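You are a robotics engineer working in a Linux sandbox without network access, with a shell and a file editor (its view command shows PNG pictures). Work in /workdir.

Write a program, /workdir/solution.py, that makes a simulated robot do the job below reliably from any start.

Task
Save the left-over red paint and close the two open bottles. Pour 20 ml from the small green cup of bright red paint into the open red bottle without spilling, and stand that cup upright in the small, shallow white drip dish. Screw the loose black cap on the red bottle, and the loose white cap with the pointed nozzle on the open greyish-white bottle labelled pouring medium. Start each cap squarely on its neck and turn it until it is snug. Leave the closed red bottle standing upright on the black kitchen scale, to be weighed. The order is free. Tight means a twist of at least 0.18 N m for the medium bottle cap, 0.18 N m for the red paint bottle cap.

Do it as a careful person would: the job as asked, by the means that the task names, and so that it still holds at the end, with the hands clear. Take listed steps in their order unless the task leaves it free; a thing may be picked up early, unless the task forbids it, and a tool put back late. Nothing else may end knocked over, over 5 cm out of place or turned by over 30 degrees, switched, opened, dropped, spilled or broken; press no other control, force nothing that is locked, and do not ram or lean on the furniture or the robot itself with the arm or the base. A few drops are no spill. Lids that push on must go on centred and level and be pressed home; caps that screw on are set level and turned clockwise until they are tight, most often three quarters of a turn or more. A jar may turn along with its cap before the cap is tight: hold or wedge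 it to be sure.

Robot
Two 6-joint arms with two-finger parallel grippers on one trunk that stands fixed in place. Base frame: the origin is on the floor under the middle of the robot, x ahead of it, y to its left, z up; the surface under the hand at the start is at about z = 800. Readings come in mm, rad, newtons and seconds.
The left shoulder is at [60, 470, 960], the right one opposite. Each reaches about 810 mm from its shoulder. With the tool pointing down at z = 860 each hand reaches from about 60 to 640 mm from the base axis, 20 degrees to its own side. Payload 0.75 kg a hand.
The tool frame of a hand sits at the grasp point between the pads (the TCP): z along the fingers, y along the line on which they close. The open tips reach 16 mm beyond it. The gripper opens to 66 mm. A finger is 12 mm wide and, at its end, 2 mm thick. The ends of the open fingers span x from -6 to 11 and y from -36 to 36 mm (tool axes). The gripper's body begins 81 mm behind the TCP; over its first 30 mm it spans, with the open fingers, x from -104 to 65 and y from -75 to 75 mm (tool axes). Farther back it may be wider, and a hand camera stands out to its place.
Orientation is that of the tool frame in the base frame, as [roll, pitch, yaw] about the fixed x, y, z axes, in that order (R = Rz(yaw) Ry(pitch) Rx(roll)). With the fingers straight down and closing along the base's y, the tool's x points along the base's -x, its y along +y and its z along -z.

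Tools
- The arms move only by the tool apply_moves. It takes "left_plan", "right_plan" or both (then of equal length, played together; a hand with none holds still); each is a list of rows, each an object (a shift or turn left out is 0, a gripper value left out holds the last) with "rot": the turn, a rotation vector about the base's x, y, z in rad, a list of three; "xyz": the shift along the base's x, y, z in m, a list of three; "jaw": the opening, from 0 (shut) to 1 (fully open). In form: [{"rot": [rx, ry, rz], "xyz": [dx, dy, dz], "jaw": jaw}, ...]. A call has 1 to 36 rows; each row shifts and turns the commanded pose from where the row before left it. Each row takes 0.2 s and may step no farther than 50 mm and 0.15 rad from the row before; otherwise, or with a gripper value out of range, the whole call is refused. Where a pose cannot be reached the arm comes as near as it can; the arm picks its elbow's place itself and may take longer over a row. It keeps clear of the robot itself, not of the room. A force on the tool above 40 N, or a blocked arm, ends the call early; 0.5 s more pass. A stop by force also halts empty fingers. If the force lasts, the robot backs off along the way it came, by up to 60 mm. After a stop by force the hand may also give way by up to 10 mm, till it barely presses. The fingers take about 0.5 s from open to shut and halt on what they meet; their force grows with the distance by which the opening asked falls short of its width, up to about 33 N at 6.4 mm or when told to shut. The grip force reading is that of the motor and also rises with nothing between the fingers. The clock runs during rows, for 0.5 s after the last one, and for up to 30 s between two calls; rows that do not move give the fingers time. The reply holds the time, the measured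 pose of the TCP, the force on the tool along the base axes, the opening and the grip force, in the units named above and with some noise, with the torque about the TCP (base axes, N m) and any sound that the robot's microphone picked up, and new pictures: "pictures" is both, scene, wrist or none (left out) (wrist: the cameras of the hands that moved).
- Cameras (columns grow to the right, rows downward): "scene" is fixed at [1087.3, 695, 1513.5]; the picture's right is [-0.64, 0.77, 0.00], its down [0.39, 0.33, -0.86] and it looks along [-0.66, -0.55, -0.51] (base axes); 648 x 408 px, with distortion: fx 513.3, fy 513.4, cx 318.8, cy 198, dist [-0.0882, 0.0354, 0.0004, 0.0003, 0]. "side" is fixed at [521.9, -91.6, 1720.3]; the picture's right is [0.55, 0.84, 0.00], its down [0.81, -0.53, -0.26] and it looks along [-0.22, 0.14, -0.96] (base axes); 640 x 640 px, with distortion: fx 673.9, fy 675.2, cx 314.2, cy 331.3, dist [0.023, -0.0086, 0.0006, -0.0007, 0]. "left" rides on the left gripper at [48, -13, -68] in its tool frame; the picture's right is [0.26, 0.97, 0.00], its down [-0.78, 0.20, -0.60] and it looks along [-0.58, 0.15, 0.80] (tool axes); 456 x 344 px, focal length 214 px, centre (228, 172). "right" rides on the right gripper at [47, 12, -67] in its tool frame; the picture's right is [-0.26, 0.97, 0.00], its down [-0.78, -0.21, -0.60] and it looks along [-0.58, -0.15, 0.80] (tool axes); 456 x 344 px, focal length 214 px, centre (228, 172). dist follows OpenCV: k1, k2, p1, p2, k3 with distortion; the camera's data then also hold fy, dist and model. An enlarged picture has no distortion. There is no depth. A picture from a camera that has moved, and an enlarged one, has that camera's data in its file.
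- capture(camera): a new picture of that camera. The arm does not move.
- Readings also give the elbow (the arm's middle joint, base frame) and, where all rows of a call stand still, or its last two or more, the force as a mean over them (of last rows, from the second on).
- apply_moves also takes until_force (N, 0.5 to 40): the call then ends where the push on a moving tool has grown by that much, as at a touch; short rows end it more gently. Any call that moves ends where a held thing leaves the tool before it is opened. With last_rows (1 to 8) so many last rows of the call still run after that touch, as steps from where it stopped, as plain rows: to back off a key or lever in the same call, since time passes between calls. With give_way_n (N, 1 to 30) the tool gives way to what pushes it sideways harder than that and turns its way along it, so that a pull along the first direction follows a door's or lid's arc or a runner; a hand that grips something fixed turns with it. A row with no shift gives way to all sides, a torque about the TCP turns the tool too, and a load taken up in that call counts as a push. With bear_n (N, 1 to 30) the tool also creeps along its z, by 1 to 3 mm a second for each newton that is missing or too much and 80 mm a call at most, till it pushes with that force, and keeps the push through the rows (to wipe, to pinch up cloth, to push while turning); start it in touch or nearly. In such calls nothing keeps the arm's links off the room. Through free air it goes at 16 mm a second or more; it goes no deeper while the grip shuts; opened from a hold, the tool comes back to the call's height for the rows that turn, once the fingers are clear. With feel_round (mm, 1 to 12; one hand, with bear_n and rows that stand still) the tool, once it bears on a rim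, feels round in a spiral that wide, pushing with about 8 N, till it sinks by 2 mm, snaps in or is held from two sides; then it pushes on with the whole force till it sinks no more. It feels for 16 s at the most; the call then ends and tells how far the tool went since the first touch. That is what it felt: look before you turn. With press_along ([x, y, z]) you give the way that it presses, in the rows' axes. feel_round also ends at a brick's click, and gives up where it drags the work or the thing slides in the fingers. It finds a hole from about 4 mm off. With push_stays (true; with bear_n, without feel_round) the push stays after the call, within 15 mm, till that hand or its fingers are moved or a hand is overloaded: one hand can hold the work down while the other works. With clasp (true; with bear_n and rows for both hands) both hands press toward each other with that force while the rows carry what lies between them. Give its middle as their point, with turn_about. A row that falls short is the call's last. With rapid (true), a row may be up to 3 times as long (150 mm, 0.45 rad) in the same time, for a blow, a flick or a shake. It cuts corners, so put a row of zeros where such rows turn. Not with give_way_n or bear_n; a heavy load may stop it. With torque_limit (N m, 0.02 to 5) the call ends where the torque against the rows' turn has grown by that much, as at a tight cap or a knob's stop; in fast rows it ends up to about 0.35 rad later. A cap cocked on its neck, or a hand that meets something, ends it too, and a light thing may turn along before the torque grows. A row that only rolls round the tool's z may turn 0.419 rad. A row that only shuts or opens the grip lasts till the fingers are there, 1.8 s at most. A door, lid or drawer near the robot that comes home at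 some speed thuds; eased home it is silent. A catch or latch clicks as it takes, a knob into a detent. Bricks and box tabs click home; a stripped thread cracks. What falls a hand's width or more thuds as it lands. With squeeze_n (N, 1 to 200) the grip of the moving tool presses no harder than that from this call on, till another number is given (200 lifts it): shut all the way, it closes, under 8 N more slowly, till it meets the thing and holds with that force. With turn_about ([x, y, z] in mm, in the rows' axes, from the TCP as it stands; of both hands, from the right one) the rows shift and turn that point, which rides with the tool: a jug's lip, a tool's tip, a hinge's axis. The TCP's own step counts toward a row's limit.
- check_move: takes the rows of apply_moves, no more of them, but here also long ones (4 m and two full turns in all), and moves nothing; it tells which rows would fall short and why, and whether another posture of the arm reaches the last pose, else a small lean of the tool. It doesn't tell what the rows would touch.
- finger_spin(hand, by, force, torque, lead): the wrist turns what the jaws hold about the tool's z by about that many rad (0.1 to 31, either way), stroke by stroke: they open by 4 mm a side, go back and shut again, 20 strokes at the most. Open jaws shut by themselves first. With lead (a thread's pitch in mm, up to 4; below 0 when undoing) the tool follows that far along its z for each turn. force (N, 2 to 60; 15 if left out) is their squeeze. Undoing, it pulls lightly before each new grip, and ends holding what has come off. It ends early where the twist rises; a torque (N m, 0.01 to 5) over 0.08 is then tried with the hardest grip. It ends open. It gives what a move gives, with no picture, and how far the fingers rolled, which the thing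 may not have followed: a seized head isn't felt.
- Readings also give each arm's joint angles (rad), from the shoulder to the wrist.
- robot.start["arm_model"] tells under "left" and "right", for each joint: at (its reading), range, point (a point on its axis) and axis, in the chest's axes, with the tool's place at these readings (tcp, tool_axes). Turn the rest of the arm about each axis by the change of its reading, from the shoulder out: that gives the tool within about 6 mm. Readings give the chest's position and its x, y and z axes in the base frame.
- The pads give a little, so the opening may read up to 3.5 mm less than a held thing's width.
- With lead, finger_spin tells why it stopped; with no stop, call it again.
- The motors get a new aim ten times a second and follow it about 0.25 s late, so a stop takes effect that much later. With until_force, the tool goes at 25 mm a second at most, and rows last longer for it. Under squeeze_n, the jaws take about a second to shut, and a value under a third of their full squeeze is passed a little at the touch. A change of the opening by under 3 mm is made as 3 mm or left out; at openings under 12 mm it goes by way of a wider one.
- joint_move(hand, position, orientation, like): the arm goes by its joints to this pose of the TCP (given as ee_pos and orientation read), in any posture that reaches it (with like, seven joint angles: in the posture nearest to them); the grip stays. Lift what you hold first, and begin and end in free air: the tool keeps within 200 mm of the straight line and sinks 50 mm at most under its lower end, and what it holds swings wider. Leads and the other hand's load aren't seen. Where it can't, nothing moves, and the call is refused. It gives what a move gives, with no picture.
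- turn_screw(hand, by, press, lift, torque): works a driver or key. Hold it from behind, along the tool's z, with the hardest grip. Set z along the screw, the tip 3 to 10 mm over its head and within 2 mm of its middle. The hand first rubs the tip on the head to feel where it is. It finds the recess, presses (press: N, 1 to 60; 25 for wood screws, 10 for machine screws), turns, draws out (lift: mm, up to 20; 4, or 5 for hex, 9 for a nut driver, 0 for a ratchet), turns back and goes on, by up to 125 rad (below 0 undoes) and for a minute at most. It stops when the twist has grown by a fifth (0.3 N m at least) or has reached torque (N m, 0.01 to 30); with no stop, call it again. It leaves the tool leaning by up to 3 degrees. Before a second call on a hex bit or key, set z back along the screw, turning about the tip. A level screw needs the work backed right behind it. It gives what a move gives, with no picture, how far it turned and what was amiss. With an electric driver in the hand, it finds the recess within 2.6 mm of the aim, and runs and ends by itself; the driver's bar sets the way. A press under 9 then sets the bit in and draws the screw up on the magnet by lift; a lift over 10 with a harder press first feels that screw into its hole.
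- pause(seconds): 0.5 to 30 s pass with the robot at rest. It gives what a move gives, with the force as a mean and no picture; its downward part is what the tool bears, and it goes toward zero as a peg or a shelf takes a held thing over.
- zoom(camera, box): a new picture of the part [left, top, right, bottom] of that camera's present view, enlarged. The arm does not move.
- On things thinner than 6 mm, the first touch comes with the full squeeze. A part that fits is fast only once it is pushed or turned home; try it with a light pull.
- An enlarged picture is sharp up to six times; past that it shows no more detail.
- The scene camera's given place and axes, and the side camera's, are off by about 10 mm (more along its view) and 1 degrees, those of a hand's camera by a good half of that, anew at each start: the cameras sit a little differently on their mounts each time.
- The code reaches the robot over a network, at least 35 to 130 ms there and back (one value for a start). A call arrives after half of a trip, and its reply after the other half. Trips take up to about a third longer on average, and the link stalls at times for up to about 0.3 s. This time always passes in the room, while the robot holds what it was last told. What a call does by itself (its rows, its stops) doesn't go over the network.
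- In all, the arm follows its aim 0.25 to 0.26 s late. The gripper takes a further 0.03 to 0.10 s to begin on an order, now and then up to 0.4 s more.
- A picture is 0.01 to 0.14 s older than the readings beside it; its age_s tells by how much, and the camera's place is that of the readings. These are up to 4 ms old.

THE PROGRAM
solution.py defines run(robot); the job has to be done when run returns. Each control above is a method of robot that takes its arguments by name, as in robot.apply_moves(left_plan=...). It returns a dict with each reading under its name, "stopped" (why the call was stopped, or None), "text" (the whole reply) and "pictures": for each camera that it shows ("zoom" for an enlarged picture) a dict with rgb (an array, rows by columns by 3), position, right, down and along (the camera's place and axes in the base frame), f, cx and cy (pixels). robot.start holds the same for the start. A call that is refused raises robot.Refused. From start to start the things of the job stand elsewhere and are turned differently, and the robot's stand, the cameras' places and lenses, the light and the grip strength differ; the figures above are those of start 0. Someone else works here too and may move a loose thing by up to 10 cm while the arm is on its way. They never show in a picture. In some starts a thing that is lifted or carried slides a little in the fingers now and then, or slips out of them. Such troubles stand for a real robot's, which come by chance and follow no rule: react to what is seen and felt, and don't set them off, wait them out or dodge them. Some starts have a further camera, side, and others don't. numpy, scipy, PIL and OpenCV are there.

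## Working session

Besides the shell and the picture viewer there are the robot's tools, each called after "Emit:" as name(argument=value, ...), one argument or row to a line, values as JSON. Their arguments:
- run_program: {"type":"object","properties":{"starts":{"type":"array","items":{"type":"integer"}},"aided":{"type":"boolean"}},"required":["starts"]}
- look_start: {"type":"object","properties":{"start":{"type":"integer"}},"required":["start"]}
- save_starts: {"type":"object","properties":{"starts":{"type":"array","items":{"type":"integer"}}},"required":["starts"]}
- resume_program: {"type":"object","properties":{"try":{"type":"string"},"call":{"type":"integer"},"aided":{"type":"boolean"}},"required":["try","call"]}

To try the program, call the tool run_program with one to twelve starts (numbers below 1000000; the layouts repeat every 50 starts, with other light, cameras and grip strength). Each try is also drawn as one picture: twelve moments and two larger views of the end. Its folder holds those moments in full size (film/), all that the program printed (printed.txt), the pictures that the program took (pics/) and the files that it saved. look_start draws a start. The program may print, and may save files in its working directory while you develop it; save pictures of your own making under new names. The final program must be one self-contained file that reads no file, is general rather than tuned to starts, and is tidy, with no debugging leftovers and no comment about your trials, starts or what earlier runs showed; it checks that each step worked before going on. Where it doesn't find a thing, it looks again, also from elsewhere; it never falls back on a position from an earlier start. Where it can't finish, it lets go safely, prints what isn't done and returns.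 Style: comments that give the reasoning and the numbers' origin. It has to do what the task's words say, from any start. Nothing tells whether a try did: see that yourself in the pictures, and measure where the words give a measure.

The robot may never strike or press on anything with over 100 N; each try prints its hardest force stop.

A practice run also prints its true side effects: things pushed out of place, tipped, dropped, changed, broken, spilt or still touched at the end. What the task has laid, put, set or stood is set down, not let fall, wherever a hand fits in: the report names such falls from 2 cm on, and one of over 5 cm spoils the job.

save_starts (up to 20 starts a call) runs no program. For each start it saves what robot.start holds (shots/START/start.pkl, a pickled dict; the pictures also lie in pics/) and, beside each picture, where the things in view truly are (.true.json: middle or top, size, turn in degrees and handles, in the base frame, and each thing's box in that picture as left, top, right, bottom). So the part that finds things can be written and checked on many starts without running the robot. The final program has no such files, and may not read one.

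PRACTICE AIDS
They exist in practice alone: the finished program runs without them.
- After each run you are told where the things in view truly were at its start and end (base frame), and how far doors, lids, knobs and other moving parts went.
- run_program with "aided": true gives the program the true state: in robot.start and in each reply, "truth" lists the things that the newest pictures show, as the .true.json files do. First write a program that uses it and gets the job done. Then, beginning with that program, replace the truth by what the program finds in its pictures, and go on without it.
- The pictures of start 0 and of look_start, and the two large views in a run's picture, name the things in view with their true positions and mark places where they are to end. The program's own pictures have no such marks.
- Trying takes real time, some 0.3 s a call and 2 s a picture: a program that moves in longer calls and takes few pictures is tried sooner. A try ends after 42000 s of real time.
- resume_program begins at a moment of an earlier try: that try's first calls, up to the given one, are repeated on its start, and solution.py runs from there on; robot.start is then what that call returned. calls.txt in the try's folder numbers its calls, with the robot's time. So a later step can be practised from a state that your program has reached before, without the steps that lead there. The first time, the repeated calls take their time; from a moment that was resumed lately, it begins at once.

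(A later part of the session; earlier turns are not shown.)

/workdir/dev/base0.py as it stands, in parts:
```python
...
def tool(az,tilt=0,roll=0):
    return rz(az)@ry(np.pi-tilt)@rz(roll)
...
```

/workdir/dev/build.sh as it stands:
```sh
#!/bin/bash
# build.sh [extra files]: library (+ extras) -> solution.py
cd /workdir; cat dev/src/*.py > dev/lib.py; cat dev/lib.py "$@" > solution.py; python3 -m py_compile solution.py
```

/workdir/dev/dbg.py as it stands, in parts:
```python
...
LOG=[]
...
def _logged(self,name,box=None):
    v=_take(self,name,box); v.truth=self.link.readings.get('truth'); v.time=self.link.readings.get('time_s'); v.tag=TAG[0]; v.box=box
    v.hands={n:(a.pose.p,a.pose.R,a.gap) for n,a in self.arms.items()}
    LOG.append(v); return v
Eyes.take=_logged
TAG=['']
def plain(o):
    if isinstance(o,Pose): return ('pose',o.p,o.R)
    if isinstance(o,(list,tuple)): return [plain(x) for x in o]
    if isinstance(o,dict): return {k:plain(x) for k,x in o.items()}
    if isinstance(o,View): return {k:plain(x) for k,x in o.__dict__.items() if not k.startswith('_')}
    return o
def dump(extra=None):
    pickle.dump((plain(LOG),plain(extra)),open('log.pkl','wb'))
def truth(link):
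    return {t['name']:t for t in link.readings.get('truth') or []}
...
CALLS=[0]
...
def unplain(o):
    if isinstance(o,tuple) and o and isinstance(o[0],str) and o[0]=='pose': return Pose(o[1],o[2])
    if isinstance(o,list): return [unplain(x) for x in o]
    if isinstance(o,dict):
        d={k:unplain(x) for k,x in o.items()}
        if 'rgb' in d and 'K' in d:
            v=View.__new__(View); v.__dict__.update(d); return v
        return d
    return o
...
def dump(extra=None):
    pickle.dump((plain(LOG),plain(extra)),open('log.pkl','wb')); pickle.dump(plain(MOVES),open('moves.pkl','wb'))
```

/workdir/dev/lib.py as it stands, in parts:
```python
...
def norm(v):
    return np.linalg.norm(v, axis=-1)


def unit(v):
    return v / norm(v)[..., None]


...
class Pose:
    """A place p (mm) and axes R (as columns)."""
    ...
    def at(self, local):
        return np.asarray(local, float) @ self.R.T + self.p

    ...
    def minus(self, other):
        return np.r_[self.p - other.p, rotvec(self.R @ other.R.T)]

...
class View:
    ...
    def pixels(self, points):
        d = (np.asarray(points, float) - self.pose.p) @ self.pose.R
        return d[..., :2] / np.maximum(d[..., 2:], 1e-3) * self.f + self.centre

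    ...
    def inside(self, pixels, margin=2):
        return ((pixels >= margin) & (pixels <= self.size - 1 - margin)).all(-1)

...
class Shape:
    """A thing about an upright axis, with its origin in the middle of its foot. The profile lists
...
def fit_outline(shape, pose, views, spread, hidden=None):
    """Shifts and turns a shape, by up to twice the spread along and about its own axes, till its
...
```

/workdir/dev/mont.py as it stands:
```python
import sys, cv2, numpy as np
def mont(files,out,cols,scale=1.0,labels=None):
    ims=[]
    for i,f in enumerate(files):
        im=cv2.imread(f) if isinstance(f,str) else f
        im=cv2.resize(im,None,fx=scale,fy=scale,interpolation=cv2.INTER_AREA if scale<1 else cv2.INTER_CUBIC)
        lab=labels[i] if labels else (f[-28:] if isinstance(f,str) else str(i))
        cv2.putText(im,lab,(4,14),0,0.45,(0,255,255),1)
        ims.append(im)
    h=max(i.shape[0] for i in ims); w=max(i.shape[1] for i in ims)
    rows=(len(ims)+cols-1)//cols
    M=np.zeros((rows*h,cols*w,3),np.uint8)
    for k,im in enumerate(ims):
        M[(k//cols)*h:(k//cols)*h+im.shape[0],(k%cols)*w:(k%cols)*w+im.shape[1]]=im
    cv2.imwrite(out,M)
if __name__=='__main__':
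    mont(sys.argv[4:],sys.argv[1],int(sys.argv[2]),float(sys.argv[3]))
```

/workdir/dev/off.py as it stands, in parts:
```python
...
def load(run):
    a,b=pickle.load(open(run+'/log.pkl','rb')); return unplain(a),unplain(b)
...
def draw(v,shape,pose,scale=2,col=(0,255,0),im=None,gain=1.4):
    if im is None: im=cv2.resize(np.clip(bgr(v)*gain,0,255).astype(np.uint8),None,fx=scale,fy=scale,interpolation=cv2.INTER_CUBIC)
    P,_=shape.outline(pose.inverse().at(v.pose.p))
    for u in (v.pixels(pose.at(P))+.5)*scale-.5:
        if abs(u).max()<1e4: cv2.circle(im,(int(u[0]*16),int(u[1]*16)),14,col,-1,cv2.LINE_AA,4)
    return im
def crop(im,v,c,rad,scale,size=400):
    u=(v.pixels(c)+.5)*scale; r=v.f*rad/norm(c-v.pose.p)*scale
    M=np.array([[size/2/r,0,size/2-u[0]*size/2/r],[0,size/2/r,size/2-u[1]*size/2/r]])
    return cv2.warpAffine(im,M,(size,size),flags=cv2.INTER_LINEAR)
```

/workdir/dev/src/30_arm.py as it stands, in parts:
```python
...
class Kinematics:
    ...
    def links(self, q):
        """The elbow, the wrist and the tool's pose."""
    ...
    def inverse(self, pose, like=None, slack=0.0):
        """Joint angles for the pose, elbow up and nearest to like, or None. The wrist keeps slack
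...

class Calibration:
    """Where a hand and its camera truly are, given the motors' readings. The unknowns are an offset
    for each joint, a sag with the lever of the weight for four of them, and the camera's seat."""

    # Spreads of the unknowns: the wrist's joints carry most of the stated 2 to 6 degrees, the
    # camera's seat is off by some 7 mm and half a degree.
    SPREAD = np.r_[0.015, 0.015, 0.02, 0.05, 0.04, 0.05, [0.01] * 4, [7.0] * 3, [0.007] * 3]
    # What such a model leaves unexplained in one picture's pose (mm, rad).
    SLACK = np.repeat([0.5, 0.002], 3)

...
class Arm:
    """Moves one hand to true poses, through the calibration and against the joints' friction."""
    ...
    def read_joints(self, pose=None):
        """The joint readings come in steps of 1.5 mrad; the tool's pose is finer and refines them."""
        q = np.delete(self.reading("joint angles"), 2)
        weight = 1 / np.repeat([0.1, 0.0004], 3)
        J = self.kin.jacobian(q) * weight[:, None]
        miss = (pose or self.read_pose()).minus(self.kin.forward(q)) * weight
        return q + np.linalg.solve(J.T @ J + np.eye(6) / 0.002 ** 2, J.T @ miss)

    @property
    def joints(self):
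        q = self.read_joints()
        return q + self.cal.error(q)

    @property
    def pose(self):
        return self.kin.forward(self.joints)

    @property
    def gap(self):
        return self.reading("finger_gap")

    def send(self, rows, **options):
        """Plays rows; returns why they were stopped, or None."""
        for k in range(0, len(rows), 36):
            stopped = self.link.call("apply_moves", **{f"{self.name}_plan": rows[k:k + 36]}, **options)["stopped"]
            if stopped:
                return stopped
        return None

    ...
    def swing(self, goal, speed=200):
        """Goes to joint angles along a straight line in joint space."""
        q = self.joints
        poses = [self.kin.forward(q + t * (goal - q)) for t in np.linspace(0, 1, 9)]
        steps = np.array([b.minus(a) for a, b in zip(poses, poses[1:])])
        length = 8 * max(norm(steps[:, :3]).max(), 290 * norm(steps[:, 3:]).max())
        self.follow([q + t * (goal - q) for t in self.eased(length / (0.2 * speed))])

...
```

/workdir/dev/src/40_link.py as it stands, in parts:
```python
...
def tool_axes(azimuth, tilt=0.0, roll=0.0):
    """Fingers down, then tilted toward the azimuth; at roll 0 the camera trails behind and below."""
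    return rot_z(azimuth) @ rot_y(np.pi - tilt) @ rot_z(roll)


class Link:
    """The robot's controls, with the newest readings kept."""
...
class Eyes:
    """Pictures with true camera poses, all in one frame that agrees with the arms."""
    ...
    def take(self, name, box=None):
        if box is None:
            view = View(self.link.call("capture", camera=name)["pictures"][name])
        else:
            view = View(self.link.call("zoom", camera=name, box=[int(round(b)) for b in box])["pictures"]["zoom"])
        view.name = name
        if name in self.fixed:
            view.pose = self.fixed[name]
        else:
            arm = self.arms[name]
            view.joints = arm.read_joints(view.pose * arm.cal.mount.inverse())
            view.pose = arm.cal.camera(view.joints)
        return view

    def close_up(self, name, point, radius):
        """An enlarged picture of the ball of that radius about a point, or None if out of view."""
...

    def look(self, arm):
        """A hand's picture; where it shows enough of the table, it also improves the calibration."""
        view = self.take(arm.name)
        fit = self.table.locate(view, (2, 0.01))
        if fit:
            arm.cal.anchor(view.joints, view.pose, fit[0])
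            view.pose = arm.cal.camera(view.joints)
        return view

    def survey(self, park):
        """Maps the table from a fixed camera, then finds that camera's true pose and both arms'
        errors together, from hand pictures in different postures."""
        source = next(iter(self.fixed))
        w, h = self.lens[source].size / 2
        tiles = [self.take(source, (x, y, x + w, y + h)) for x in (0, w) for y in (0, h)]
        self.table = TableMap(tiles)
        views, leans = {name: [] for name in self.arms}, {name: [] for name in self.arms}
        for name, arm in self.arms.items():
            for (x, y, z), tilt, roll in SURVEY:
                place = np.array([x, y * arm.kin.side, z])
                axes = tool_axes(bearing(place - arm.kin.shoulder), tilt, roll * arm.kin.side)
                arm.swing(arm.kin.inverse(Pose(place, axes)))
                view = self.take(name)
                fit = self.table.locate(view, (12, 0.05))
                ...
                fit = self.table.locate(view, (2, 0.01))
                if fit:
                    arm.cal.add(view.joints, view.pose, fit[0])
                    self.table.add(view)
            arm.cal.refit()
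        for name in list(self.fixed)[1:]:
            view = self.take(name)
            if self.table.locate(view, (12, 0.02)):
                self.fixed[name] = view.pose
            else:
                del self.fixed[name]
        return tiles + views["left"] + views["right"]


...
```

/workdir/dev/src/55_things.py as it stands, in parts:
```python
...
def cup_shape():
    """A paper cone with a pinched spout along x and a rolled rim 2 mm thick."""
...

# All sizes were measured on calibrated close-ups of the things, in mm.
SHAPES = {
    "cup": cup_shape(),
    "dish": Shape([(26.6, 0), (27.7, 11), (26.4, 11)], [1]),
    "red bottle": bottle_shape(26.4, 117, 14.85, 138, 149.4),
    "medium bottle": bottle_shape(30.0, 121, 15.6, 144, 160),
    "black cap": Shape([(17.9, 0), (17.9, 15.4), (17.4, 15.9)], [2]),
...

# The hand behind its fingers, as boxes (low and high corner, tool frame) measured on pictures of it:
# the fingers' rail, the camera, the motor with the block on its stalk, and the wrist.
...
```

View /workdir/dev/m1.png

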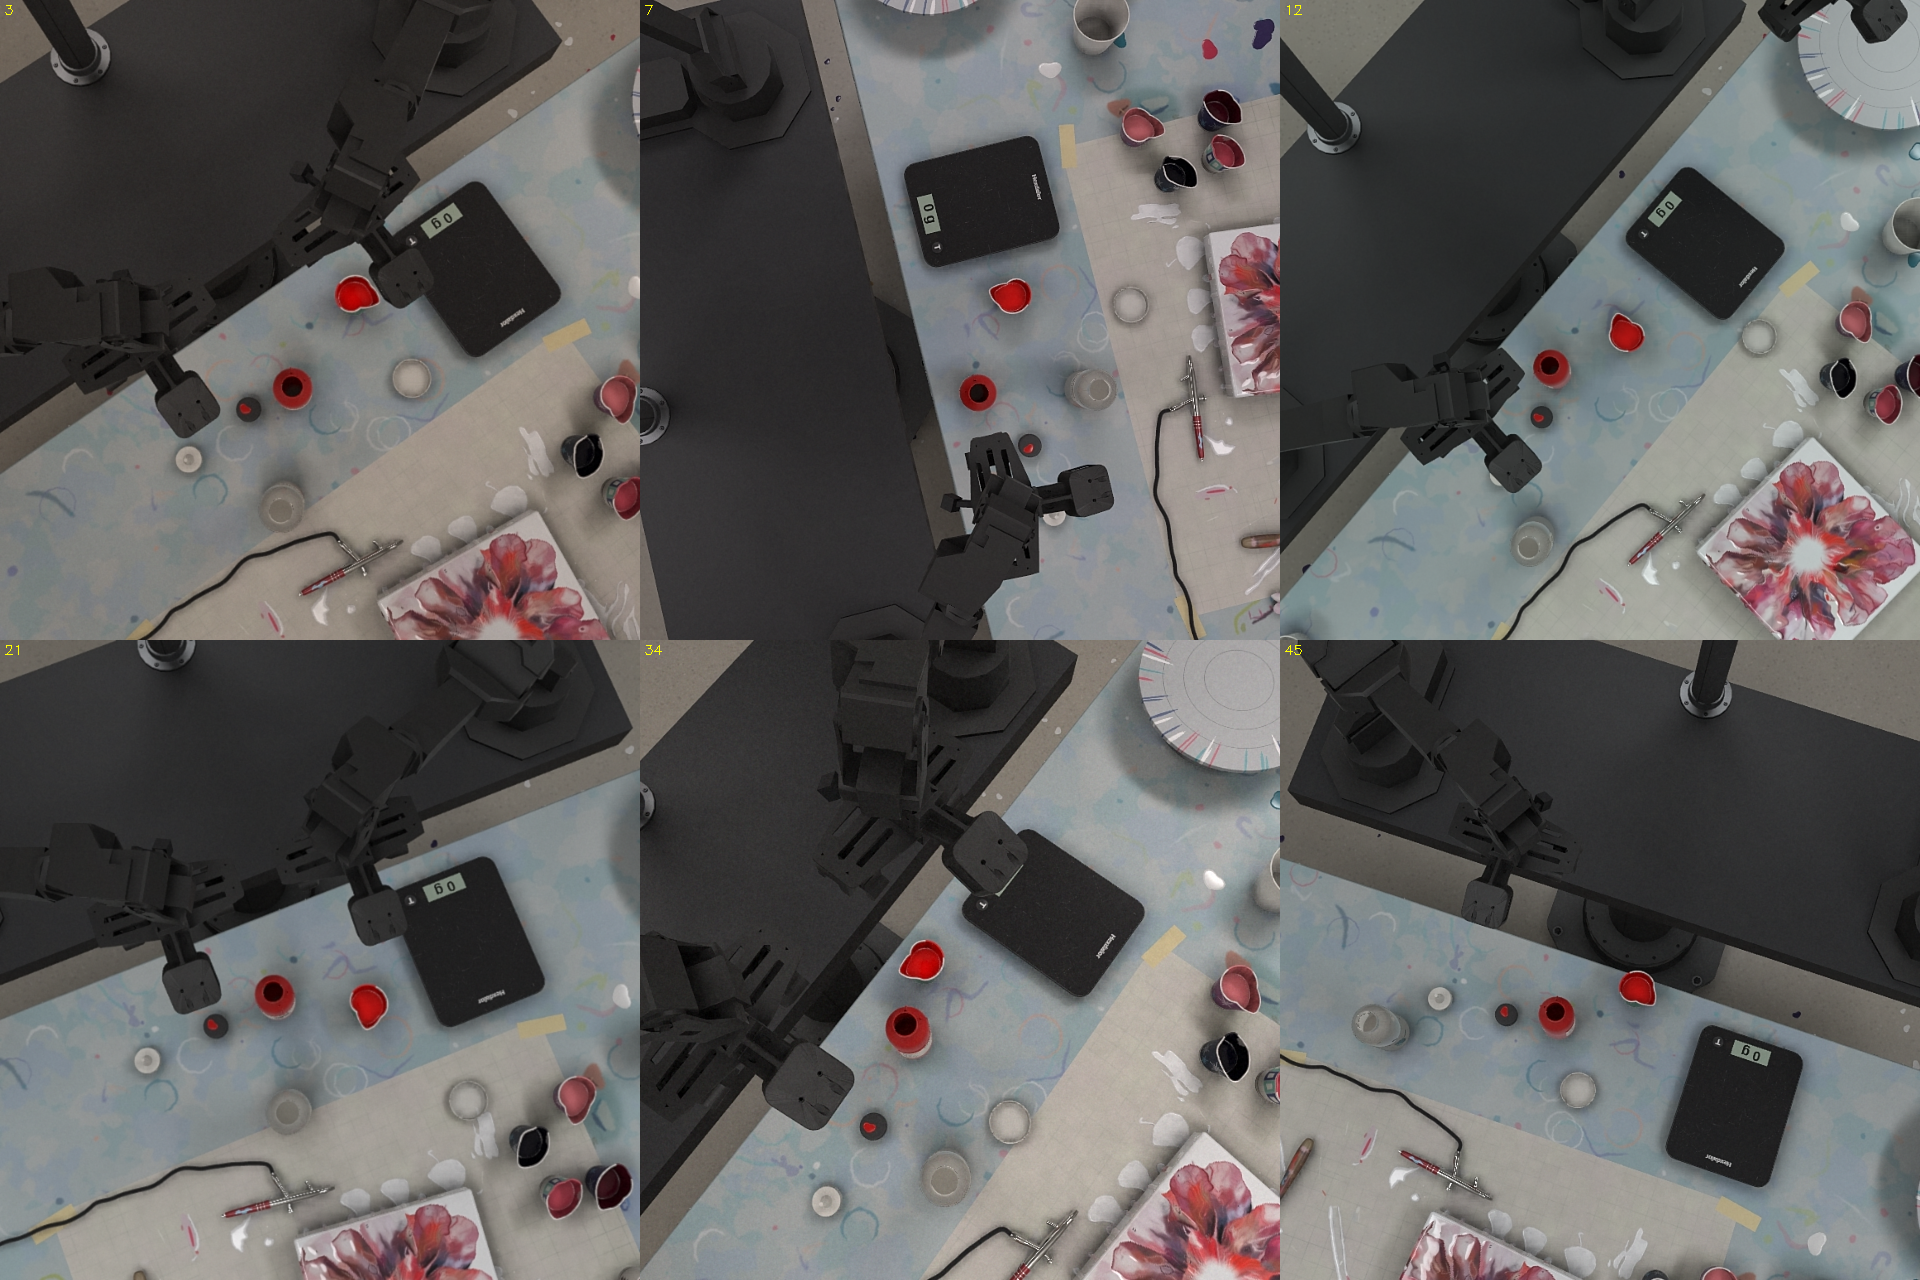

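View /workdir/dev/m2.png

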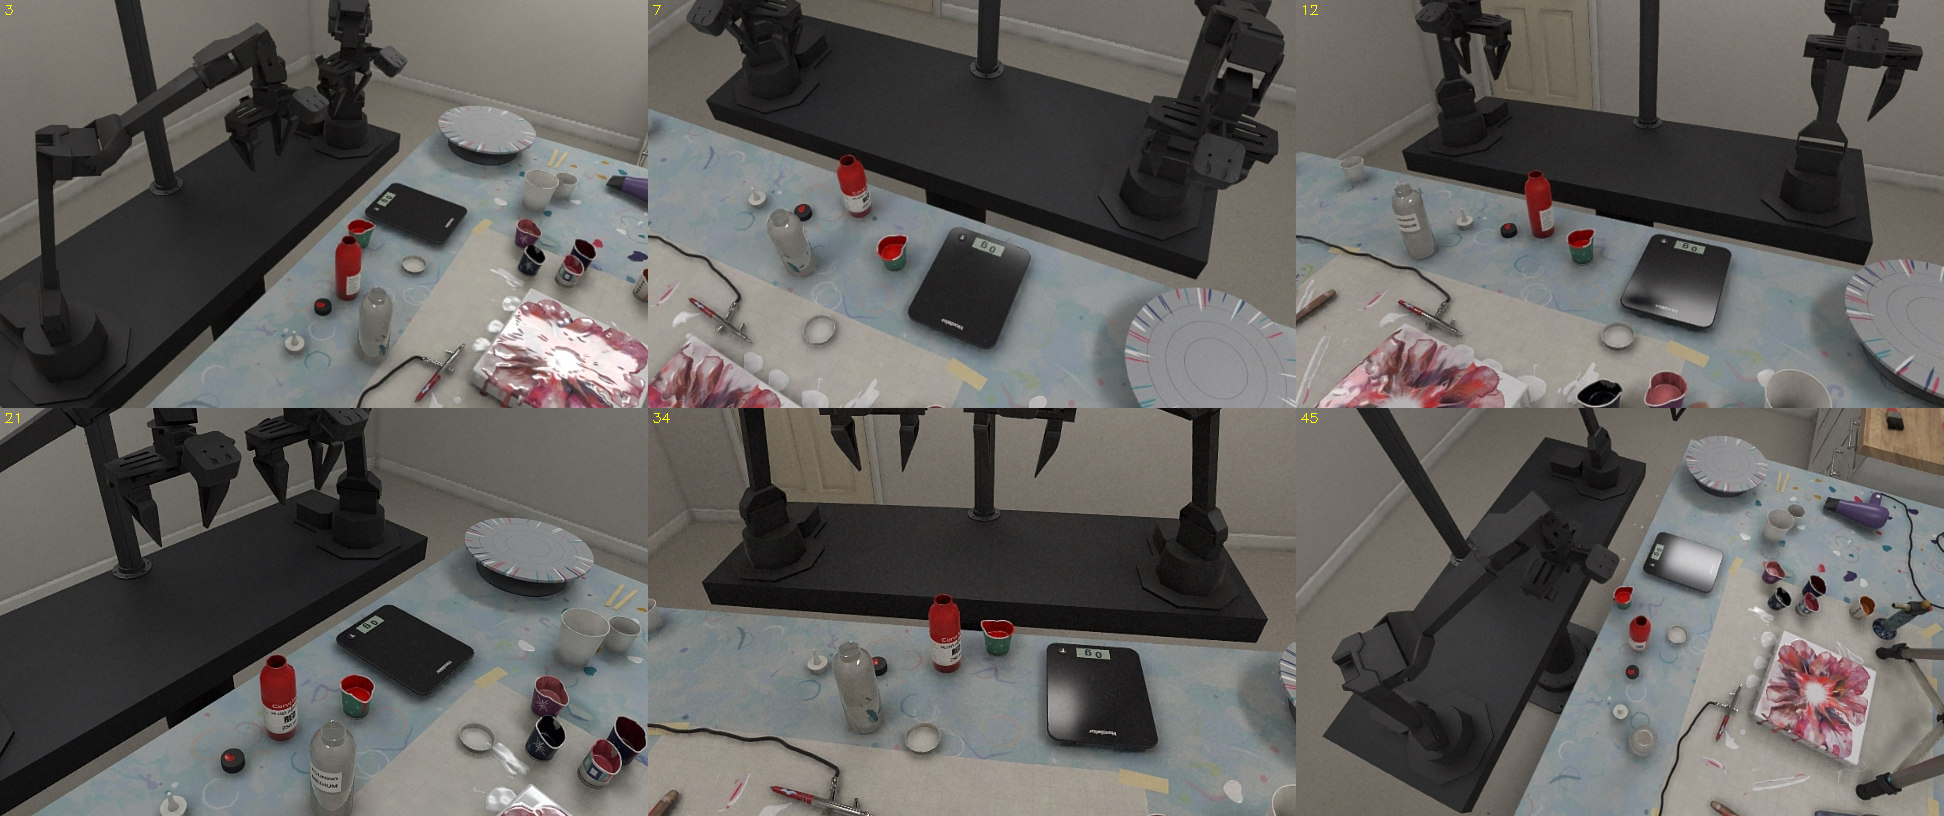

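```bash
cd /workdir; python3 - <<'E'
import re
p='dev/src/55_things.py'; s=open(p).read()
i=s.index('# The hand behind its fingers'); s=s[:i].rstrip()+'\n\n\n'; open(p,'w').write(s)
p='dev/src/30_arm.py'; s=open(p).read()
s=s.replace('''class Calibration:
''','''class Posture:
    """The room that an arm takes up at given joint angles and opening."""

    # The hand behind its fingers, as boxes (low and high corner, tool frame) measured on pictures of
    # it: the fingers' rail, the camera, the motor with the block on its stalk, and the wrist.
    BOXES = np.array([[(-21, -76, -99), (21, 76, -73)], [(15, -28, -96), (66, 28, -69)],
                      [(-116, -26, -139), (20, 26, -96)], [(-30, -30, -230), (30, 30, -133)]], float)
    SKIN = np.concatenate([np.stack(np.meshgrid(*[np.linspace(a, b, int((b - a) / 25) + 2) for a, b in zip(*box)]),
                                    -1).reshape(-1, 3) for box in BOXES])

    def __init__(self, kinematics, q, gap):
        self.shoulder, self.gap = kinematics.shoulder, gap
        self.elbow, self.wrist, self.tool = kinematics.links(q)

    def distances(self, points):
        """How far points are from the fingers, and how far from the rest of the arm."""
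        def box(outside):
            return norm(np.maximum(outside, 0)) + np.minimum(outside.max(-1), 0)

        def rod(a, b, radius):
            along = np.clip((points - a) @ (b - a) / ((b - a) @ (b - a)), 0, 1)
            return norm(points - a - along[..., None] * (b - a)) - radius
        local = (points - self.tool.p) @ self.tool.R
        x, y, z = np.moveaxis(local, -1, 0)
        back = np.clip(16 - z, 0, 68)  # the fingers grow wider and thicker from their tips backward
        fingers = box(np.stack([np.maximum(-3 - 0.36 * back - x, x - 8.5 - 0.28 * back),
                                np.maximum(self.gap / 2 - abs(y), abs(y) - self.gap / 2 - 2.5 - 0.4 * back),
                                abs(z + 29) - 45], -1))
        rest = [box(np.maximum(low - local, local - high)) for low, high in self.BOXES]
        return fingers, np.min(rest + [rod(self.wrist, self.elbow, 40), rod(self.elbow, self.shoulder, 60)], 0)

    def hides(self, points, eye):
        """Whether the arm is in the way from points to an eye, which may be the hand's own."""
        steps = np.r_[0:60:2.5, 60:200:10, 200:600:25][:, None]
        fingers, rest = self.distances(points + steps[..., None] * unit(eye - points))
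        return ((np.minimum(fingers, rest) < 1) & (steps < norm(eye - points) - 30)).any(0)

    def points(self):
        """Points on the hand and the forearm, for the other arm to keep away from."""
        fingers = [(x, side * (self.gap / 2 + 3 + 0.4 * back), 16 - back) for side in (-1, 1)
                   for back in range(0, 80, 15) for x in (-3 - 0.36 * back, 8.5 + 0.28 * back)]
        forearm = np.linspace(self.wrist, self.elbow, 10)[:, None] + 35 * np.r_[np.eye(3), -np.eye(3)]
        return np.r_[self.tool.at(self.SKIN), self.tool.at(fingers), forearm.reshape(-1, 3)]


class Calibration:
''')
s=s.replace('''    def send(self, rows, **options):''','''    @property
    def posture(self):
        return Posture(self.kin, self.joints, self.gap)

    def send(self, rows, **options):''')
open(p,'w').write(s)
p='dev/src/40_link.py'; s=open(p).read()
s=s.replace('''        view.name = name
''','''        view.name, view.postures = name, [arm.posture for arm in self.arms.values()]
''')
s=s.replace('''    def look(self, arm):''','''    def quarters(self, name):
        w, h = self.lens[name].size / 2
        return [self.take(name, (x, y, x + w, y + h)) for x in (0, w) for y in (0, h)]

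    def look(self, arm):''')
s=s.replace('''        w, h = self.lens[source].size / 2
        tiles = [self.take(source, (x, y, x + w, y + h)) for x in (0, w) for y in (0, h)]
''','''        for arm in self.arms.values():
            park(arm)
        tiles = self.quarters(source)
''')
s=s.replace('''                self.fixed[name] = view.pose
            else:''','''                self.fixed[name] = view.pose
                tiles += self.quarters(name)
            else:''')
open(p,'w').write(s)
p='dev/dbg.py'; s=open(p).read()
s=s.replace("    v.hands={n:(a.pose.p,a.pose.R,a.gap) for n,a in self.arms.items()}\n","")
s=s.replace("    if isinstance(o,(list,tuple)): return [plain(x) for x in o]","    if isinstance(o,Posture): return ('posture',plain(o.__dict__))\n    if isinstance(o,(list,tuple)): return [plain(x) for x in o]")
s=s.replace("    if isinstance(o,list): return [unplain(x) for x in o]","    if isinstance(o,tuple) and o and isinstance(o[0],str) and o[0]=='posture':\n        v=Posture.__new__(Posture); v.__dict__.update(unplain(o[1])); return v\n    if isinstance(o,list): return [unplain(x) for x in o]")
open(p,'w').write(s)
p='dev/off.py'; s=open(p).read()
s=s.replace("    if isinstance(o,list): return [unplain(x) for x in o]","    if isinstance(o,tuple) and o[0]=='posture':\n        v=Posture.__new__(Posture); v.__dict__.update(unplain(o[1])); return v\n    if isinstance(o,list): return [unplain(x) for x in o]")
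open(p,'w').write(s)
E
cat > dev/e9.py <<'E'
def park(arm): arm.swing(arm.kin.inverse(Pose([300,470*arm.kin.side,1130],tool_axes(0))))
def run(robot):
    link=Link(robot); arms={n:Arm(link,n) for n in ('left','right')}; eyes=Eyes(link,arms); T=truth(link); t0=time.process_time()
    try:
        TAG[0]='survey'; views=eyes.survey(park)
        for v in LOG:
            v.used=any(v is w for w in views)
            for t in v.truth or []: T[t['name']]=t
        TAG[0]='cup'
        for c in eyes.fixed: eyes.close_up(c,np.array(T['red paint cup']['centre']),45)
        TAG[0]='display'
        for c in eyes.fixed: eyes.close_up(c,np.array(T['kitchen scale']['centre'])+[-88,0,9],40)
        print(len(views),[getattr(v,'support',0) for v in views if v.name in arms],list(eyes.fixed),round(time.process_time()-t0,1),CALLS)
    finally: dump(T)
E
dev/build.sh dev/dbg.py dev/e9.py; df -h /workdir | tail -1
```

```text
/dev/vda        252G  2.6G   79G   4% /
```

Emit:
run_program(
  starts=[0,7,12,21,34,45],
  aided=true,
)

```text
start 0: the program ran to its end; ended at 71 s after 33 calls; force stops 0; side effects: none; picture: runs/023_start0/film.png
truly, at the start (base frame, mm): red paint cup middle [486.0, 87.0, 827.0], turned -118.0 degrees; red paint bottle middle [259.0, -27.0, 874.0], turned -72.0 degrees; shallow drip dish middle [571.0, 161.0, 806.0], turned 22.0 degrees; pouring medium bottle middle [490.0, -57.0, 880.0], turned 80.0 degrees; kitchen scale pan top [398.0, 250.0, 818.0], turned -90.0 degrees; kitchen scale tare button middle [294.0, 195.0, 819.0], slid to -0.0 (shut 0.0, open 2.0); red paint bottle cap middle [360.0, -140.0, 808.0], turned -90.0 degrees; kitchen scale middle [380.0, 250.0, 809.0], turned -90.0 degrees; medium bottle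 cap middle [370.0, -250.0, 823.0], turned -90.0 degrees
truly, at the end (base frame, mm): red paint cup middle [486.0, 87.0, 827.0], turned -118.0 degrees; red paint bottle middle [259.0, -27.0, 874.0], turned -72.0 degrees; shallow drip dish middle [571.0, 161.0, 806.0], turned 22.0 degrees; pouring medium bottle middle [490.0, -57.0, 880.0], turned 80.0 degrees; kitchen scale pan top [398.0, 250.0, 818.0], turned -90.0 degrees; turntable middle [400.0, 680.0, 866.0], turned to -0.0 degrees (shut 0.0, open 360.0); small empty cup middle [300.0, -660.0, 827.0], turned -90.0 degrees; turntable base middle [400.0, 680.0, 826.0], turned -90.0 degrees; medium bottle cap middle [370.0, -250.0, 823.0], turned -90.0 degrees; kitchen scale middle [380.0, 250.0, 809.0], turned -90.0 degrees; kitchen scale tare button middle [294.0, 195.0, 819.0], slid to -0.0 (shut 0.0, open 2.0); empty pouring cup middle [620.0, 470.0, 842.0], turned -90.0 degrees
truly, parts that move: kitchen scale tare button slides from 0 (shut) to 2 (open) mm: -0 at the start, -0 to -0 on the way, -0 at the end; turntable turns from 0 (shut) to 360 (open) degrees: -0 at the start, -0 to -0 on the way, -0 at the end; airbrush trigger slides from 0 (shut) to 4 (open) mm: -0 at the start, -0 to -0 on the way, -0 at the end
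16 [np.int64(229), np.int64(234), np.int64(278), np.int64(426), np.int64(227), np.int64(208), np.int64(239), np.int64(268)] ['side', 'scene'] 18.6 [33]

start 7: the program ran to its end; ended at 68 s after 33 calls; force stops 0; side effects: none; picture: runs/023_start7/film.png
truly, at the start (base frame, mm): red paint cup middle [386.0, 43.0, 827.0], turned 136.0 degrees; red paint bottle middle [299.0, -89.0, 874.0], turned 177.0 degrees; shallow drip dish middle [569.0, -15.0, 806.0], turned -64.0 degrees; pouring medium bottle middle [464.0, -125.0, 880.0], turned -135.0 degrees; kitchen scale pan top [398.0, 200.0, 818.0], turned -90.0 degrees; turntable middle [400.0, 630.0, 866.0], turned to -0.0 degrees (shut 0.0, open 360.0); red paint bottle cap middle [360.0, -190.0, 808.0], turned -90.0 degrees; medium bottle cap middle [370.0, -300.0, 823.0], turned -90.0 degrees; kitchen scale middle [380.0, 200.0, 809.0], turned -90.0 degrees
truly, at the end (base frame, mm): red paint cup middle [386.0, 43.0, 827.0], turned 136.0 degrees; red paint bottle middle [299.0, -89.0, 874.0], turned 177.0 degrees; shallow drip dish middle [569.0, -15.0, 806.0], turned -64.0 degrees; pouring medium bottle middle [464.0, -125.0, 880.0], turned -135.0 degrees; kitchen scale pan top [398.0, 200.0, 818.0], turned -90.0 degrees; turntable middle [400.0, 630.0, 866.0], turned to -0.0 degrees (shut 0.0, open 360.0); medium bottle cap middle [370.0, -300.0, 823.0], turned -90.0 degrees; small empty cup middle [300.0, -710.0, 827.0], turned -90.0 degrees; kitchen scale middle [380.0, 200.0, 809.0], turned -90.0 degrees; red paint bottle cap middle [360.0, -190.0, 808.0], turned -90.0 degrees; empty pouring cup middle [620.0, 420.0, 842.0], turned -90.0 degrees
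truly, parts that move: turntable turns from 0 (shut) to 360 (open) degrees: -0 at the start, -0 to -0 on the way, -0 at the end; kitchen scale tare button slides from 0 (shut) to 2 (open) mm: -0 at the start, -0 to -0 on the way, -0 at the end; airbrush trigger slides from 0 (shut) to 4 (open) mm: -0 at the start, -0 to -0 on the way, -0 at the end
16 [np.int64(237), np.int64(186), np.int64(282), np.int64(341), np.int64(349), np.int64(207), np.int64(318), np.int64(384)] ['side', 'scene'] 19.7 [33]

start 12: the program ran to its end; ended at 67 s after 33 calls; force stops 0; side effects: none; picture: runs/023_start12/film.png
truly, at the start (base frame, mm): red paint cup middle [379.0, 49.0, 827.0], turned 137.0 degrees; red paint bottle middle [329.0, -71.0, 874.0], turned -102.0 degrees; shallow drip dish middle [546.0, 188.0, 806.0], turned -66.0 degrees; pouring medium bottle middle [475.0, -287.0, 880.0], turned 92.0 degrees; kitchen scale pan top [398.0, 250.0, 818.0], turned -90.0 degrees; red paint bottle cap middle [360.0, -140.0, 808.0], turned -90.0 degrees; medium bottle cap middle [370.0, -250.0, 823.0], turned -90.0 degrees; turntable middle [400.0, 680.0, 866.0], turned to -0.0 degrees (shut 0.0, open 360.0); turntable base middle [400.0, 680.0, 826.0], turned -90.0 degrees; kitchen scale middle [380.0, 250.0, 809.0], turned -90.0 degrees; kitchen scale tare button middle [294.0, 195.0, 819.0], slid to -0.0 (shut 0.0, open 2.0)
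truly, at the end (base frame, mm): red paint cup middle [379.0, 49.0, 827.0], turned 137.0 degrees; red paint bottle middle [329.0, -71.0, 874.0], turned -102.0 degrees; shallow drip dish middle [546.0, 188.0, 806.0], turned -66.0 degrees; pouring medium bottle middle [475.0, -287.0, 880.0], turned 92.0 degrees; kitchen scale pan top [398.0, 250.0, 818.0], turned -90.0 degrees; turntable middle [400.0, 680.0, 866.0], turned to -0.0 degrees (shut 0.0, open 360.0); small empty cup middle [300.0, -660.0, 827.0], turned -90.0 degrees; medium bottle cap middle [370.0, -250.0, 823.0], turned -90.0 degrees; turntable base middle [400.0, 680.0, 826.0], turned -90.0 degrees; kitchen scale middle [380.0, 250.0, 809.0], turned -90.0 degrees; kitchen scale tare button middle [294.0, 195.0, 819.0], slid to -0.0 (shut 0.0, open 2.0); empty pouring cup middle [620.0, 470.0, 842.0], turned -90.0 degrees
truly, parts that move: turntable turns from 0 (shut) to 360 (open) degrees: -0 at the start, -0 to -0 on the way, -0 at the end; kitchen scale tare button slides from 0 (shut) to 2 (open) mm: -0 at the start, -0 to -0 on the way, -0 at the end; airbrush trigger slides from 0 (shut) to 4 (open) mm: -0 at the start, -0 to -0 on the way, -0 at the end
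16 [np.int64(361), np.int64(212), np.int64(304), np.int64(450), np.int64(364), np.int64(215), np.int64(313), np.int64(342)] ['side', 'scene'] 19.7 [33]

start 21: the program ran to its end; ended at 72 s after 33 calls; force stops 0; side effects: none; picture: runs/023_start21/film.png
truly, at the start (base frame, mm): red paint cup middle [417.0, 74.0, 827.0], turned -44.0 degrees; red paint bottle middle [360.0, -43.0, 874.0], turned 88.0 degrees; shallow drip dish middle [596.0, 162.0, 806.0], turned -42.0 degrees; pouring medium bottle middle [513.0, -82.0, 880.0], turned 1.0 degrees; kitchen scale pan top [398.0, 250.0, 818.0], turned -90.0 degrees; kitchen scale tare button middle [294.0, 195.0, 819.0], slid to -0.0 (shut 0.0, open 2.0); red paint bottle cap middle [360.0, -140.0, 808.0], turned -90.0 degrees; medium bottle cap middle [370.0, -250.0, 823.0], turned -90.0 degrees; kitchen scale middle [380.0, 250.0, 809.0], turned -90.0 degrees
truly, at the end (base frame, mm): red paint cup middle [417.0, 74.0, 827.0], turned -44.0 degrees; red paint bottle middle [360.0, -43.0, 874.0], turned 88.0 degrees; shallow drip dish middle [596.0, 162.0, 806.0], turned -42.0 degrees; pouring medium bottle middle [513.0, -82.0, 880.0], turned 1.0 degrees; kitchen scale pan top [398.0, 250.0, 818.0], turned -90.0 degrees; turntable middle [400.0, 680.0, 866.0], turned to -0.0 degrees (shut 0.0, open 360.0); small empty cup middle [300.0, -660.0, 827.0], turned -90.0 degrees; turntable base middle [400.0, 680.0, 826.0], turned -90.0 degrees; medium bottle cap middle [370.0, -250.0, 823.0], turned -90.0 degrees; kitchen scale middle [380.0, 250.0, 809.0], turned -90.0 degrees; kitchen scale tare button middle [294.0, 195.0, 819.0], slid to -0.0 (shut 0.0, open 2.0);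 empty pouring cup middle [620.0, 470.0, 842.0], turned -90.0 degrees
truly, parts that move: kitchen scale tare button slides from 0 (shut) to 2 (open) mm: -0 at the start, -0 to -0 on the way, -0 at the end; turntable turns from 0 (shut) to 360 (open) degrees: -0 at the start, -0 to -0 on the way, -0 at the end; airbrush trigger slides from 0 (shut) to 4 (open) mm: -0 at the start, -0 to -0 on the way, -0 at the end
16 [np.int64(263), np.int64(211), np.int64(315), np.int64(414), np.int64(332), np.int64(199), np.int64(325), np.int64(377)] ['side', 'scene'] 18.7 [33]

start 34: the program ran to its end; ended at 71 s after 33 calls; force stops 0; side effects: none; picture: runs/023_start34/film.png
truly, at the start (base frame, mm): red paint cup middle [281.0, 73.0, 827.0], turned -134.0 degrees; red paint bottle middle [331.0, -16.0, 874.0], turned 147.0 degrees; shallow drip dish middle [503.0, -26.0, 806.0], turned 47.0 degrees; pouring medium bottle middle [474.0, -128.0, 880.0], turned -106.0 degrees; kitchen scale pan top [398.0, 250.0, 818.0], turned -90.0 degrees; kitchen scale tare button middle [294.0, 195.0, 819.0], slid to -0.0 (shut 0.0, open 2.0); red paint bottle cap middle [360.0, -140.0, 808.0], turned -90.0 degrees; medium bottle cap middle [370.0, -250.0, 823.0], turned -90.0 degrees; kitchen scale middle [380.0, 250.0, 809.0], turned -90.0 degrees
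truly, at the end (base frame, mm): red paint cup middle [281.0, 73.0, 827.0], turned -134.0 degrees; red paint bottle middle [331.0, -16.0, 874.0], turned 147.0 degrees; shallow drip dish middle [503.0, -26.0, 806.0], turned 47.0 degrees; pouring medium bottle middle [474.0, -128.0, 880.0], turned -106.0 degrees; kitchen scale pan top [398.0, 250.0, 818.0], turned -90.0 degrees; turntable middle [400.0, 680.0, 866.0], turned to -0.0 degrees (shut 0.0, open 360.0); small empty cup middle [300.0, -660.0, 827.0], turned -90.0 degrees; medium bottle cap middle [370.0, -250.0, 823.0], turned -90.0 degrees; turntable base middle [400.0, 680.0, 826.0], turned -90.0 degrees; kitchen scale middle [380.0, 250.0, 809.0], turned -90.0 degrees; kitchen scale tare button middle [294.0, 195.0, 819.0], slid to -0.0 (shut 0.0, open 2.0); empty pouring cup middle [620.0, 470.0, 842.0], turned -90.0 degrees
truly, parts that move: kitchen scale tare button slides from 0 (shut) to 2 (open) mm: -0 at the start, -0 to -0 on the way, -0 at the end; turntable turns from 0 (shut) to 360 (open) degrees: -0 at the start, -0 to -0 on the way, -0 at the end; airbrush trigger slides from 0 (shut) to 4 (open) mm: -0 at the start, -0 to -0 on the way, -0 at the end
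16 [np.int64(310), np.int64(212), np.int64(312), np.int64(376), np.int64(331), np.int64(240), np.int64(279), np.int64(382)] ['side', 'scene'] 18.3 [33]

start 45: the program ran to its end; ended at 70 s after 33 calls; force stops 0; side effects: none; picture: runs/023_start45/film.png
truly, at the start (base frame, mm): red paint cup middle [311.0, 48.0, 827.0], turned 45.0 degrees; red paint bottle middle [395.0, -56.0, 874.0], turned -82.0 degrees; shallow drip dish middle [487.0, 8.0, 806.0], turned -108.0 degrees; pouring medium bottle middle [496.0, -307.0, 880.0], turned -85.0 degrees; kitchen scale pan top [448.0, 250.0, 818.0], turned -90.0 degrees; red paint bottle cap middle [410.0, -140.0, 808.0], turned -90.0 degrees; turntable middle [450.0, 680.0, 866.0], turned to -0.0 degrees (shut 0.0, open 360.0); medium bottle cap middle [420.0, -250.0, 823.0], turned -90.0 degrees; kitchen scale middle [430.0, 250.0, 809.0], turned -90.0 degrees; turntable base middle [450.0, 680.0, 826.0], turned -90.0 degrees; kitchen scale tare button middle [344.0, 195.0, 819.0], slid to -0.0 (shut 0.0, open 2.0)
truly, at the end (base frame, mm): red paint cup middle [311.0, 48.0, 827.0], turned 45.0 degrees; red paint bottle middle [395.0, -56.0, 874.0], turned -82.0 degrees; shallow drip dish middle [487.0, 8.0, 806.0], turned -108.0 degrees; pouring medium bottle middle [496.0, -307.0, 880.0], turned -85.0 degrees; kitchen scale pan top [448.0, 250.0, 818.0], turned -90.0 degrees; small empty cup middle [350.0, -660.0, 827.0], turned -90.0 degrees; turntable middle [450.0, 680.0, 866.0], turned to -0.0 degrees (shut 0.0, open 360.0); medium bottle cap middle [420.0, -250.0, 823.0], turned -90.0 degrees; turntable base middle [450.0, 680.0, 826.0], turned -90.0 degrees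; kitchen scale middle [430.0, 250.0, 809.0], turned -90.0 degrees; kitchen scale tare button middle [344.0, 195.0, 819.0], slid to -0.0 (shut 0.0, open 2.0)
truly, parts that move: turntable turns from 0 (shut) to 360 (open) degrees: -0 at the start, -0 to -0 on the way, -0 at the end; kitchen scale tare button slides from 0 (shut) to 2 (open) mm: -0 at the start, -0 to -0 on the way, -0 at the end; airbrush trigger slides from 0 (shut) to 4 (open) mm: -0 at the start, -0 to -0 on the way, -0 at the end
16 [np.int64(319), np.int64(225), np.int64(388), np.int64(393), np.int64(393), np.int64(219), np.int64(350), np.int64(392)] ['side', 'scene'] 20.0 [33]
```

```bash
cd /workdir; ls runs | tail -8
```

```text
021_start3
022_start3
023_start0
023_start12
023_start21
023_start34
023_start45
023_start7
```

```bash
cd /workdir; python3 - <<'E'
p='dev/src/55_things.py'; s=open(p).read()
s=s.replace('''# All sizes were''','''def slab_shape(length, width, corner, height):
    """A flat box with rounded corners, its length along x."""
    arc = np.linspace(0, np.pi / 2, 30)
    x, y = length / 2 - corner * (1 - np.cos(arc)), width / 2 - corner * (1 - np.sin(arc))
    x, y = np.r_[np.full(30, x[0]), x, np.linspace(x[-1], 0, 30)], np.r_[np.linspace(0, y[0], 30), y, np.full(30, y[-1])]
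    radii = np.interp(np.arccos(abs(np.cos(Shape.ANGLES))), np.arctan2(y, x), np.hypot(x, y))
    return Shape([(radii, 0), (radii, height)], [1])


# All sizes were''')
s=s.replace('''    "cup": cup_shape(),''','''    "scale": slab_shape(220, 170, 22, 18),
    "cup": cup_shape(),''')
open(p,'w').write(s)
E
cat > dev/t.py <<'E'
from off import *
V,T=load('runs/023_start21')
vs=[v for v in V if v.used]
ims=[]
p=Pose([*T['kitchen scale']['centre'][:2],800])
for v in vs:
    if v.inside(v.pixels(p.p),-50):
        q,ql=fit_outline(SHAPES['scale'],p,[v],[3,3,0,0,0,.03]); print(v.name,q.minus(p),ql)
        ims.append(crop(draw(v,SHAPES['scale'],q,2),v,p.p,160,2,480))
mont(ims[:6],'dev/m1.png',3)
E
dev/build.sh; python3 dev/t.py
```

```text
Traceback (most recent call last):
  File "/workdir/dev/t.py", line 3, in <module>
    vs=[v for v in V if v.used]
                        ^^^^^^
AttributeError: 'View' object has no attribute 'used'
```

View /workdir/dev/m1.png

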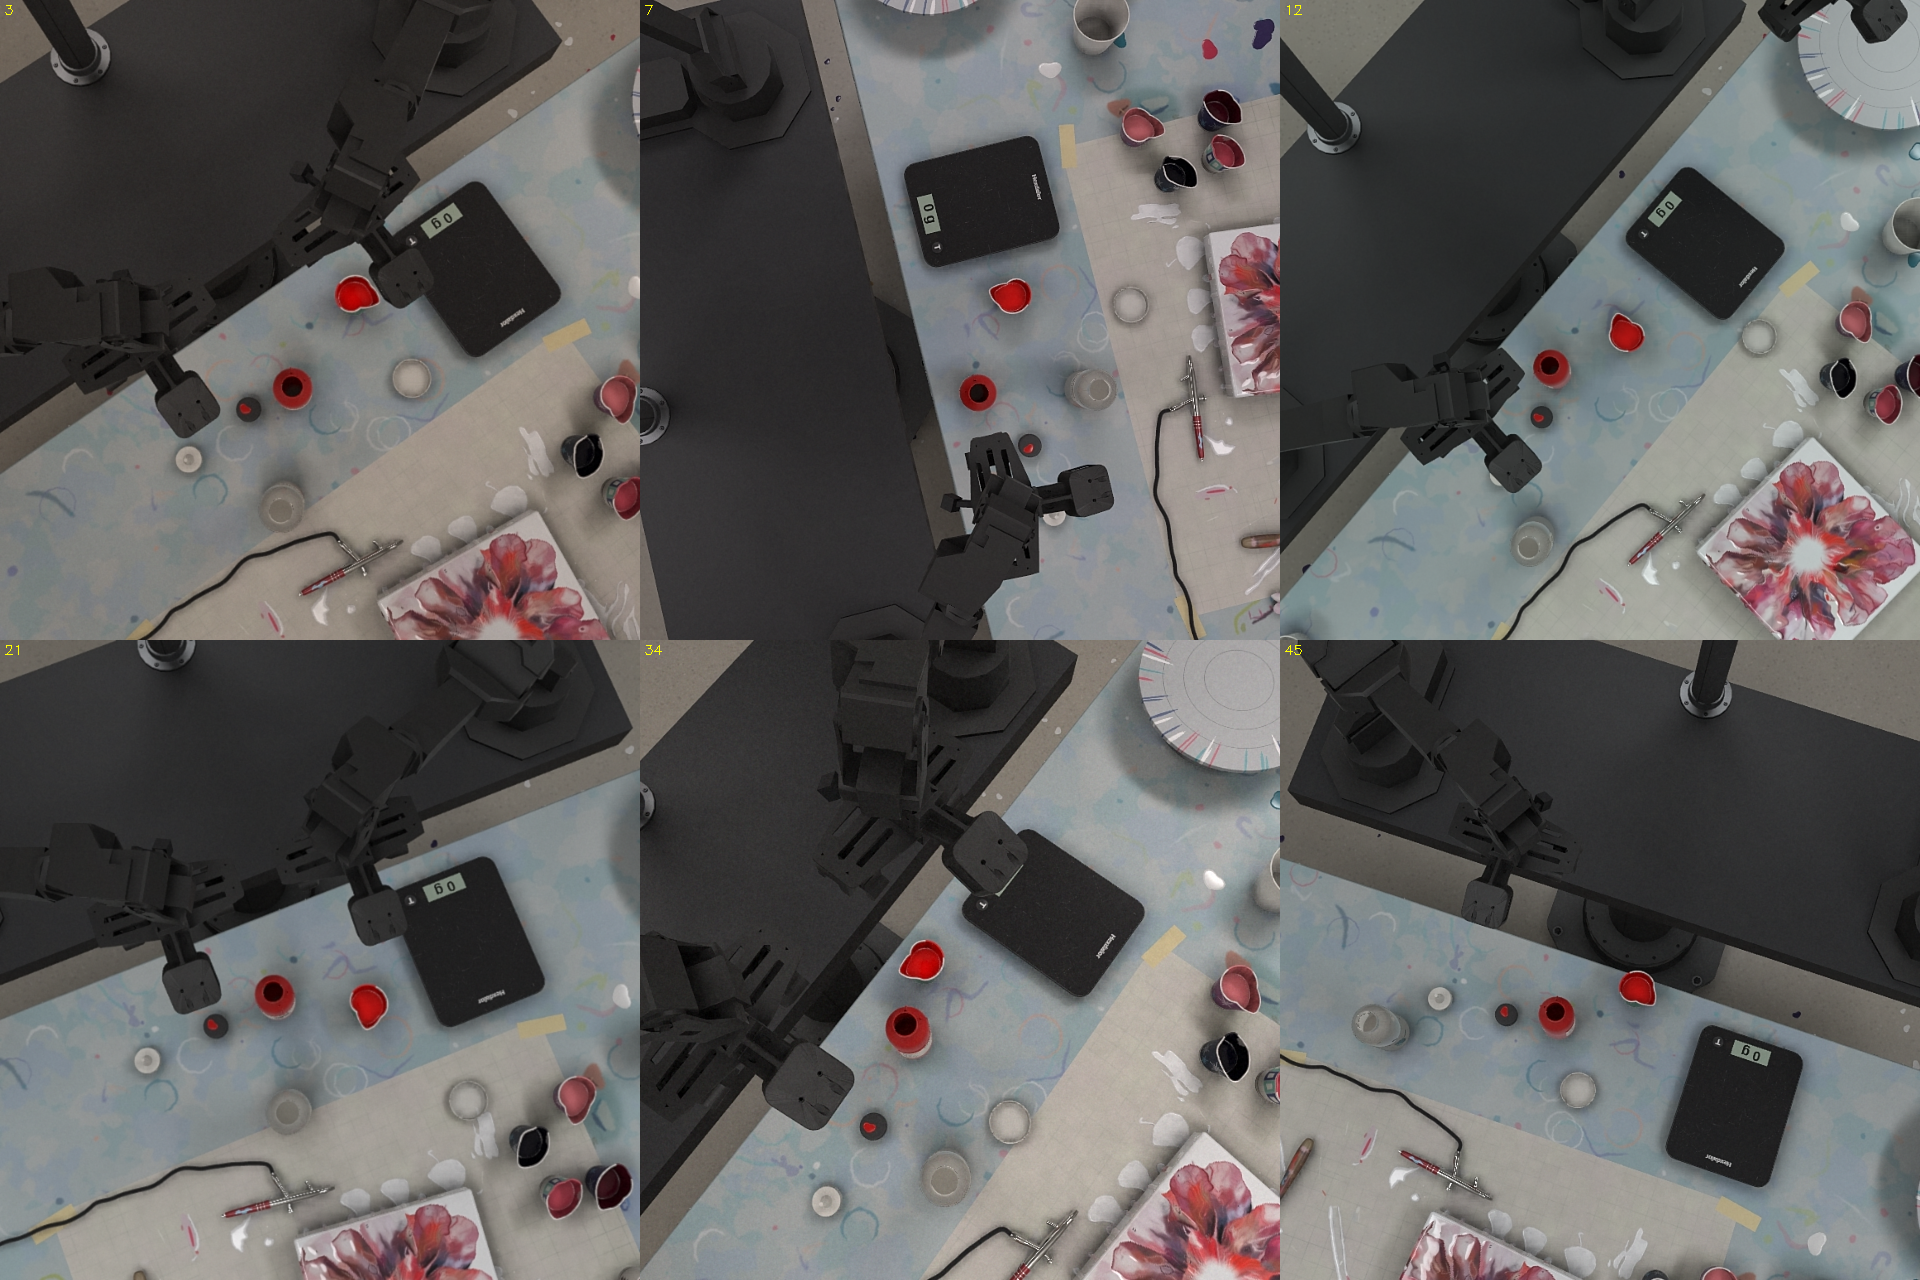

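```bash
cd /workdir; sed -i 's/if v.used\]/if getattr(v,"used",0)]/' dev/t.py; rm dev/m1.png; python3 dev/t.py
```

```text
side [-2.77  2.75  0.    0.    0.    0.01] 0.6197465910733786
side [-4.42 -0.51  0.    0.    0.    0.01] 0.6033857313739848
left [-2.43  4.1   0.    0.    0.    0.  ] 0.651727114271034
left [-4.88  0.73  0.    0.    0.    0.02] 0.5407205001345791
left [-4.75  2.25  0.    0.    0.   -0.  ] 0.6339979996388094
right [-4.19 -2.63  0.    0.    0.    0.01] 0.2978274760334873
right [-2.51  0.53  0.    0.    0.    0.02] 0.5438725002113033
right [-2.86  1.42  0.    0.    0.    0.  ] 0.6346549970842078
scene [-3.15  1.23  0.    0.    0.    0.01] 0.5949234096624164
```

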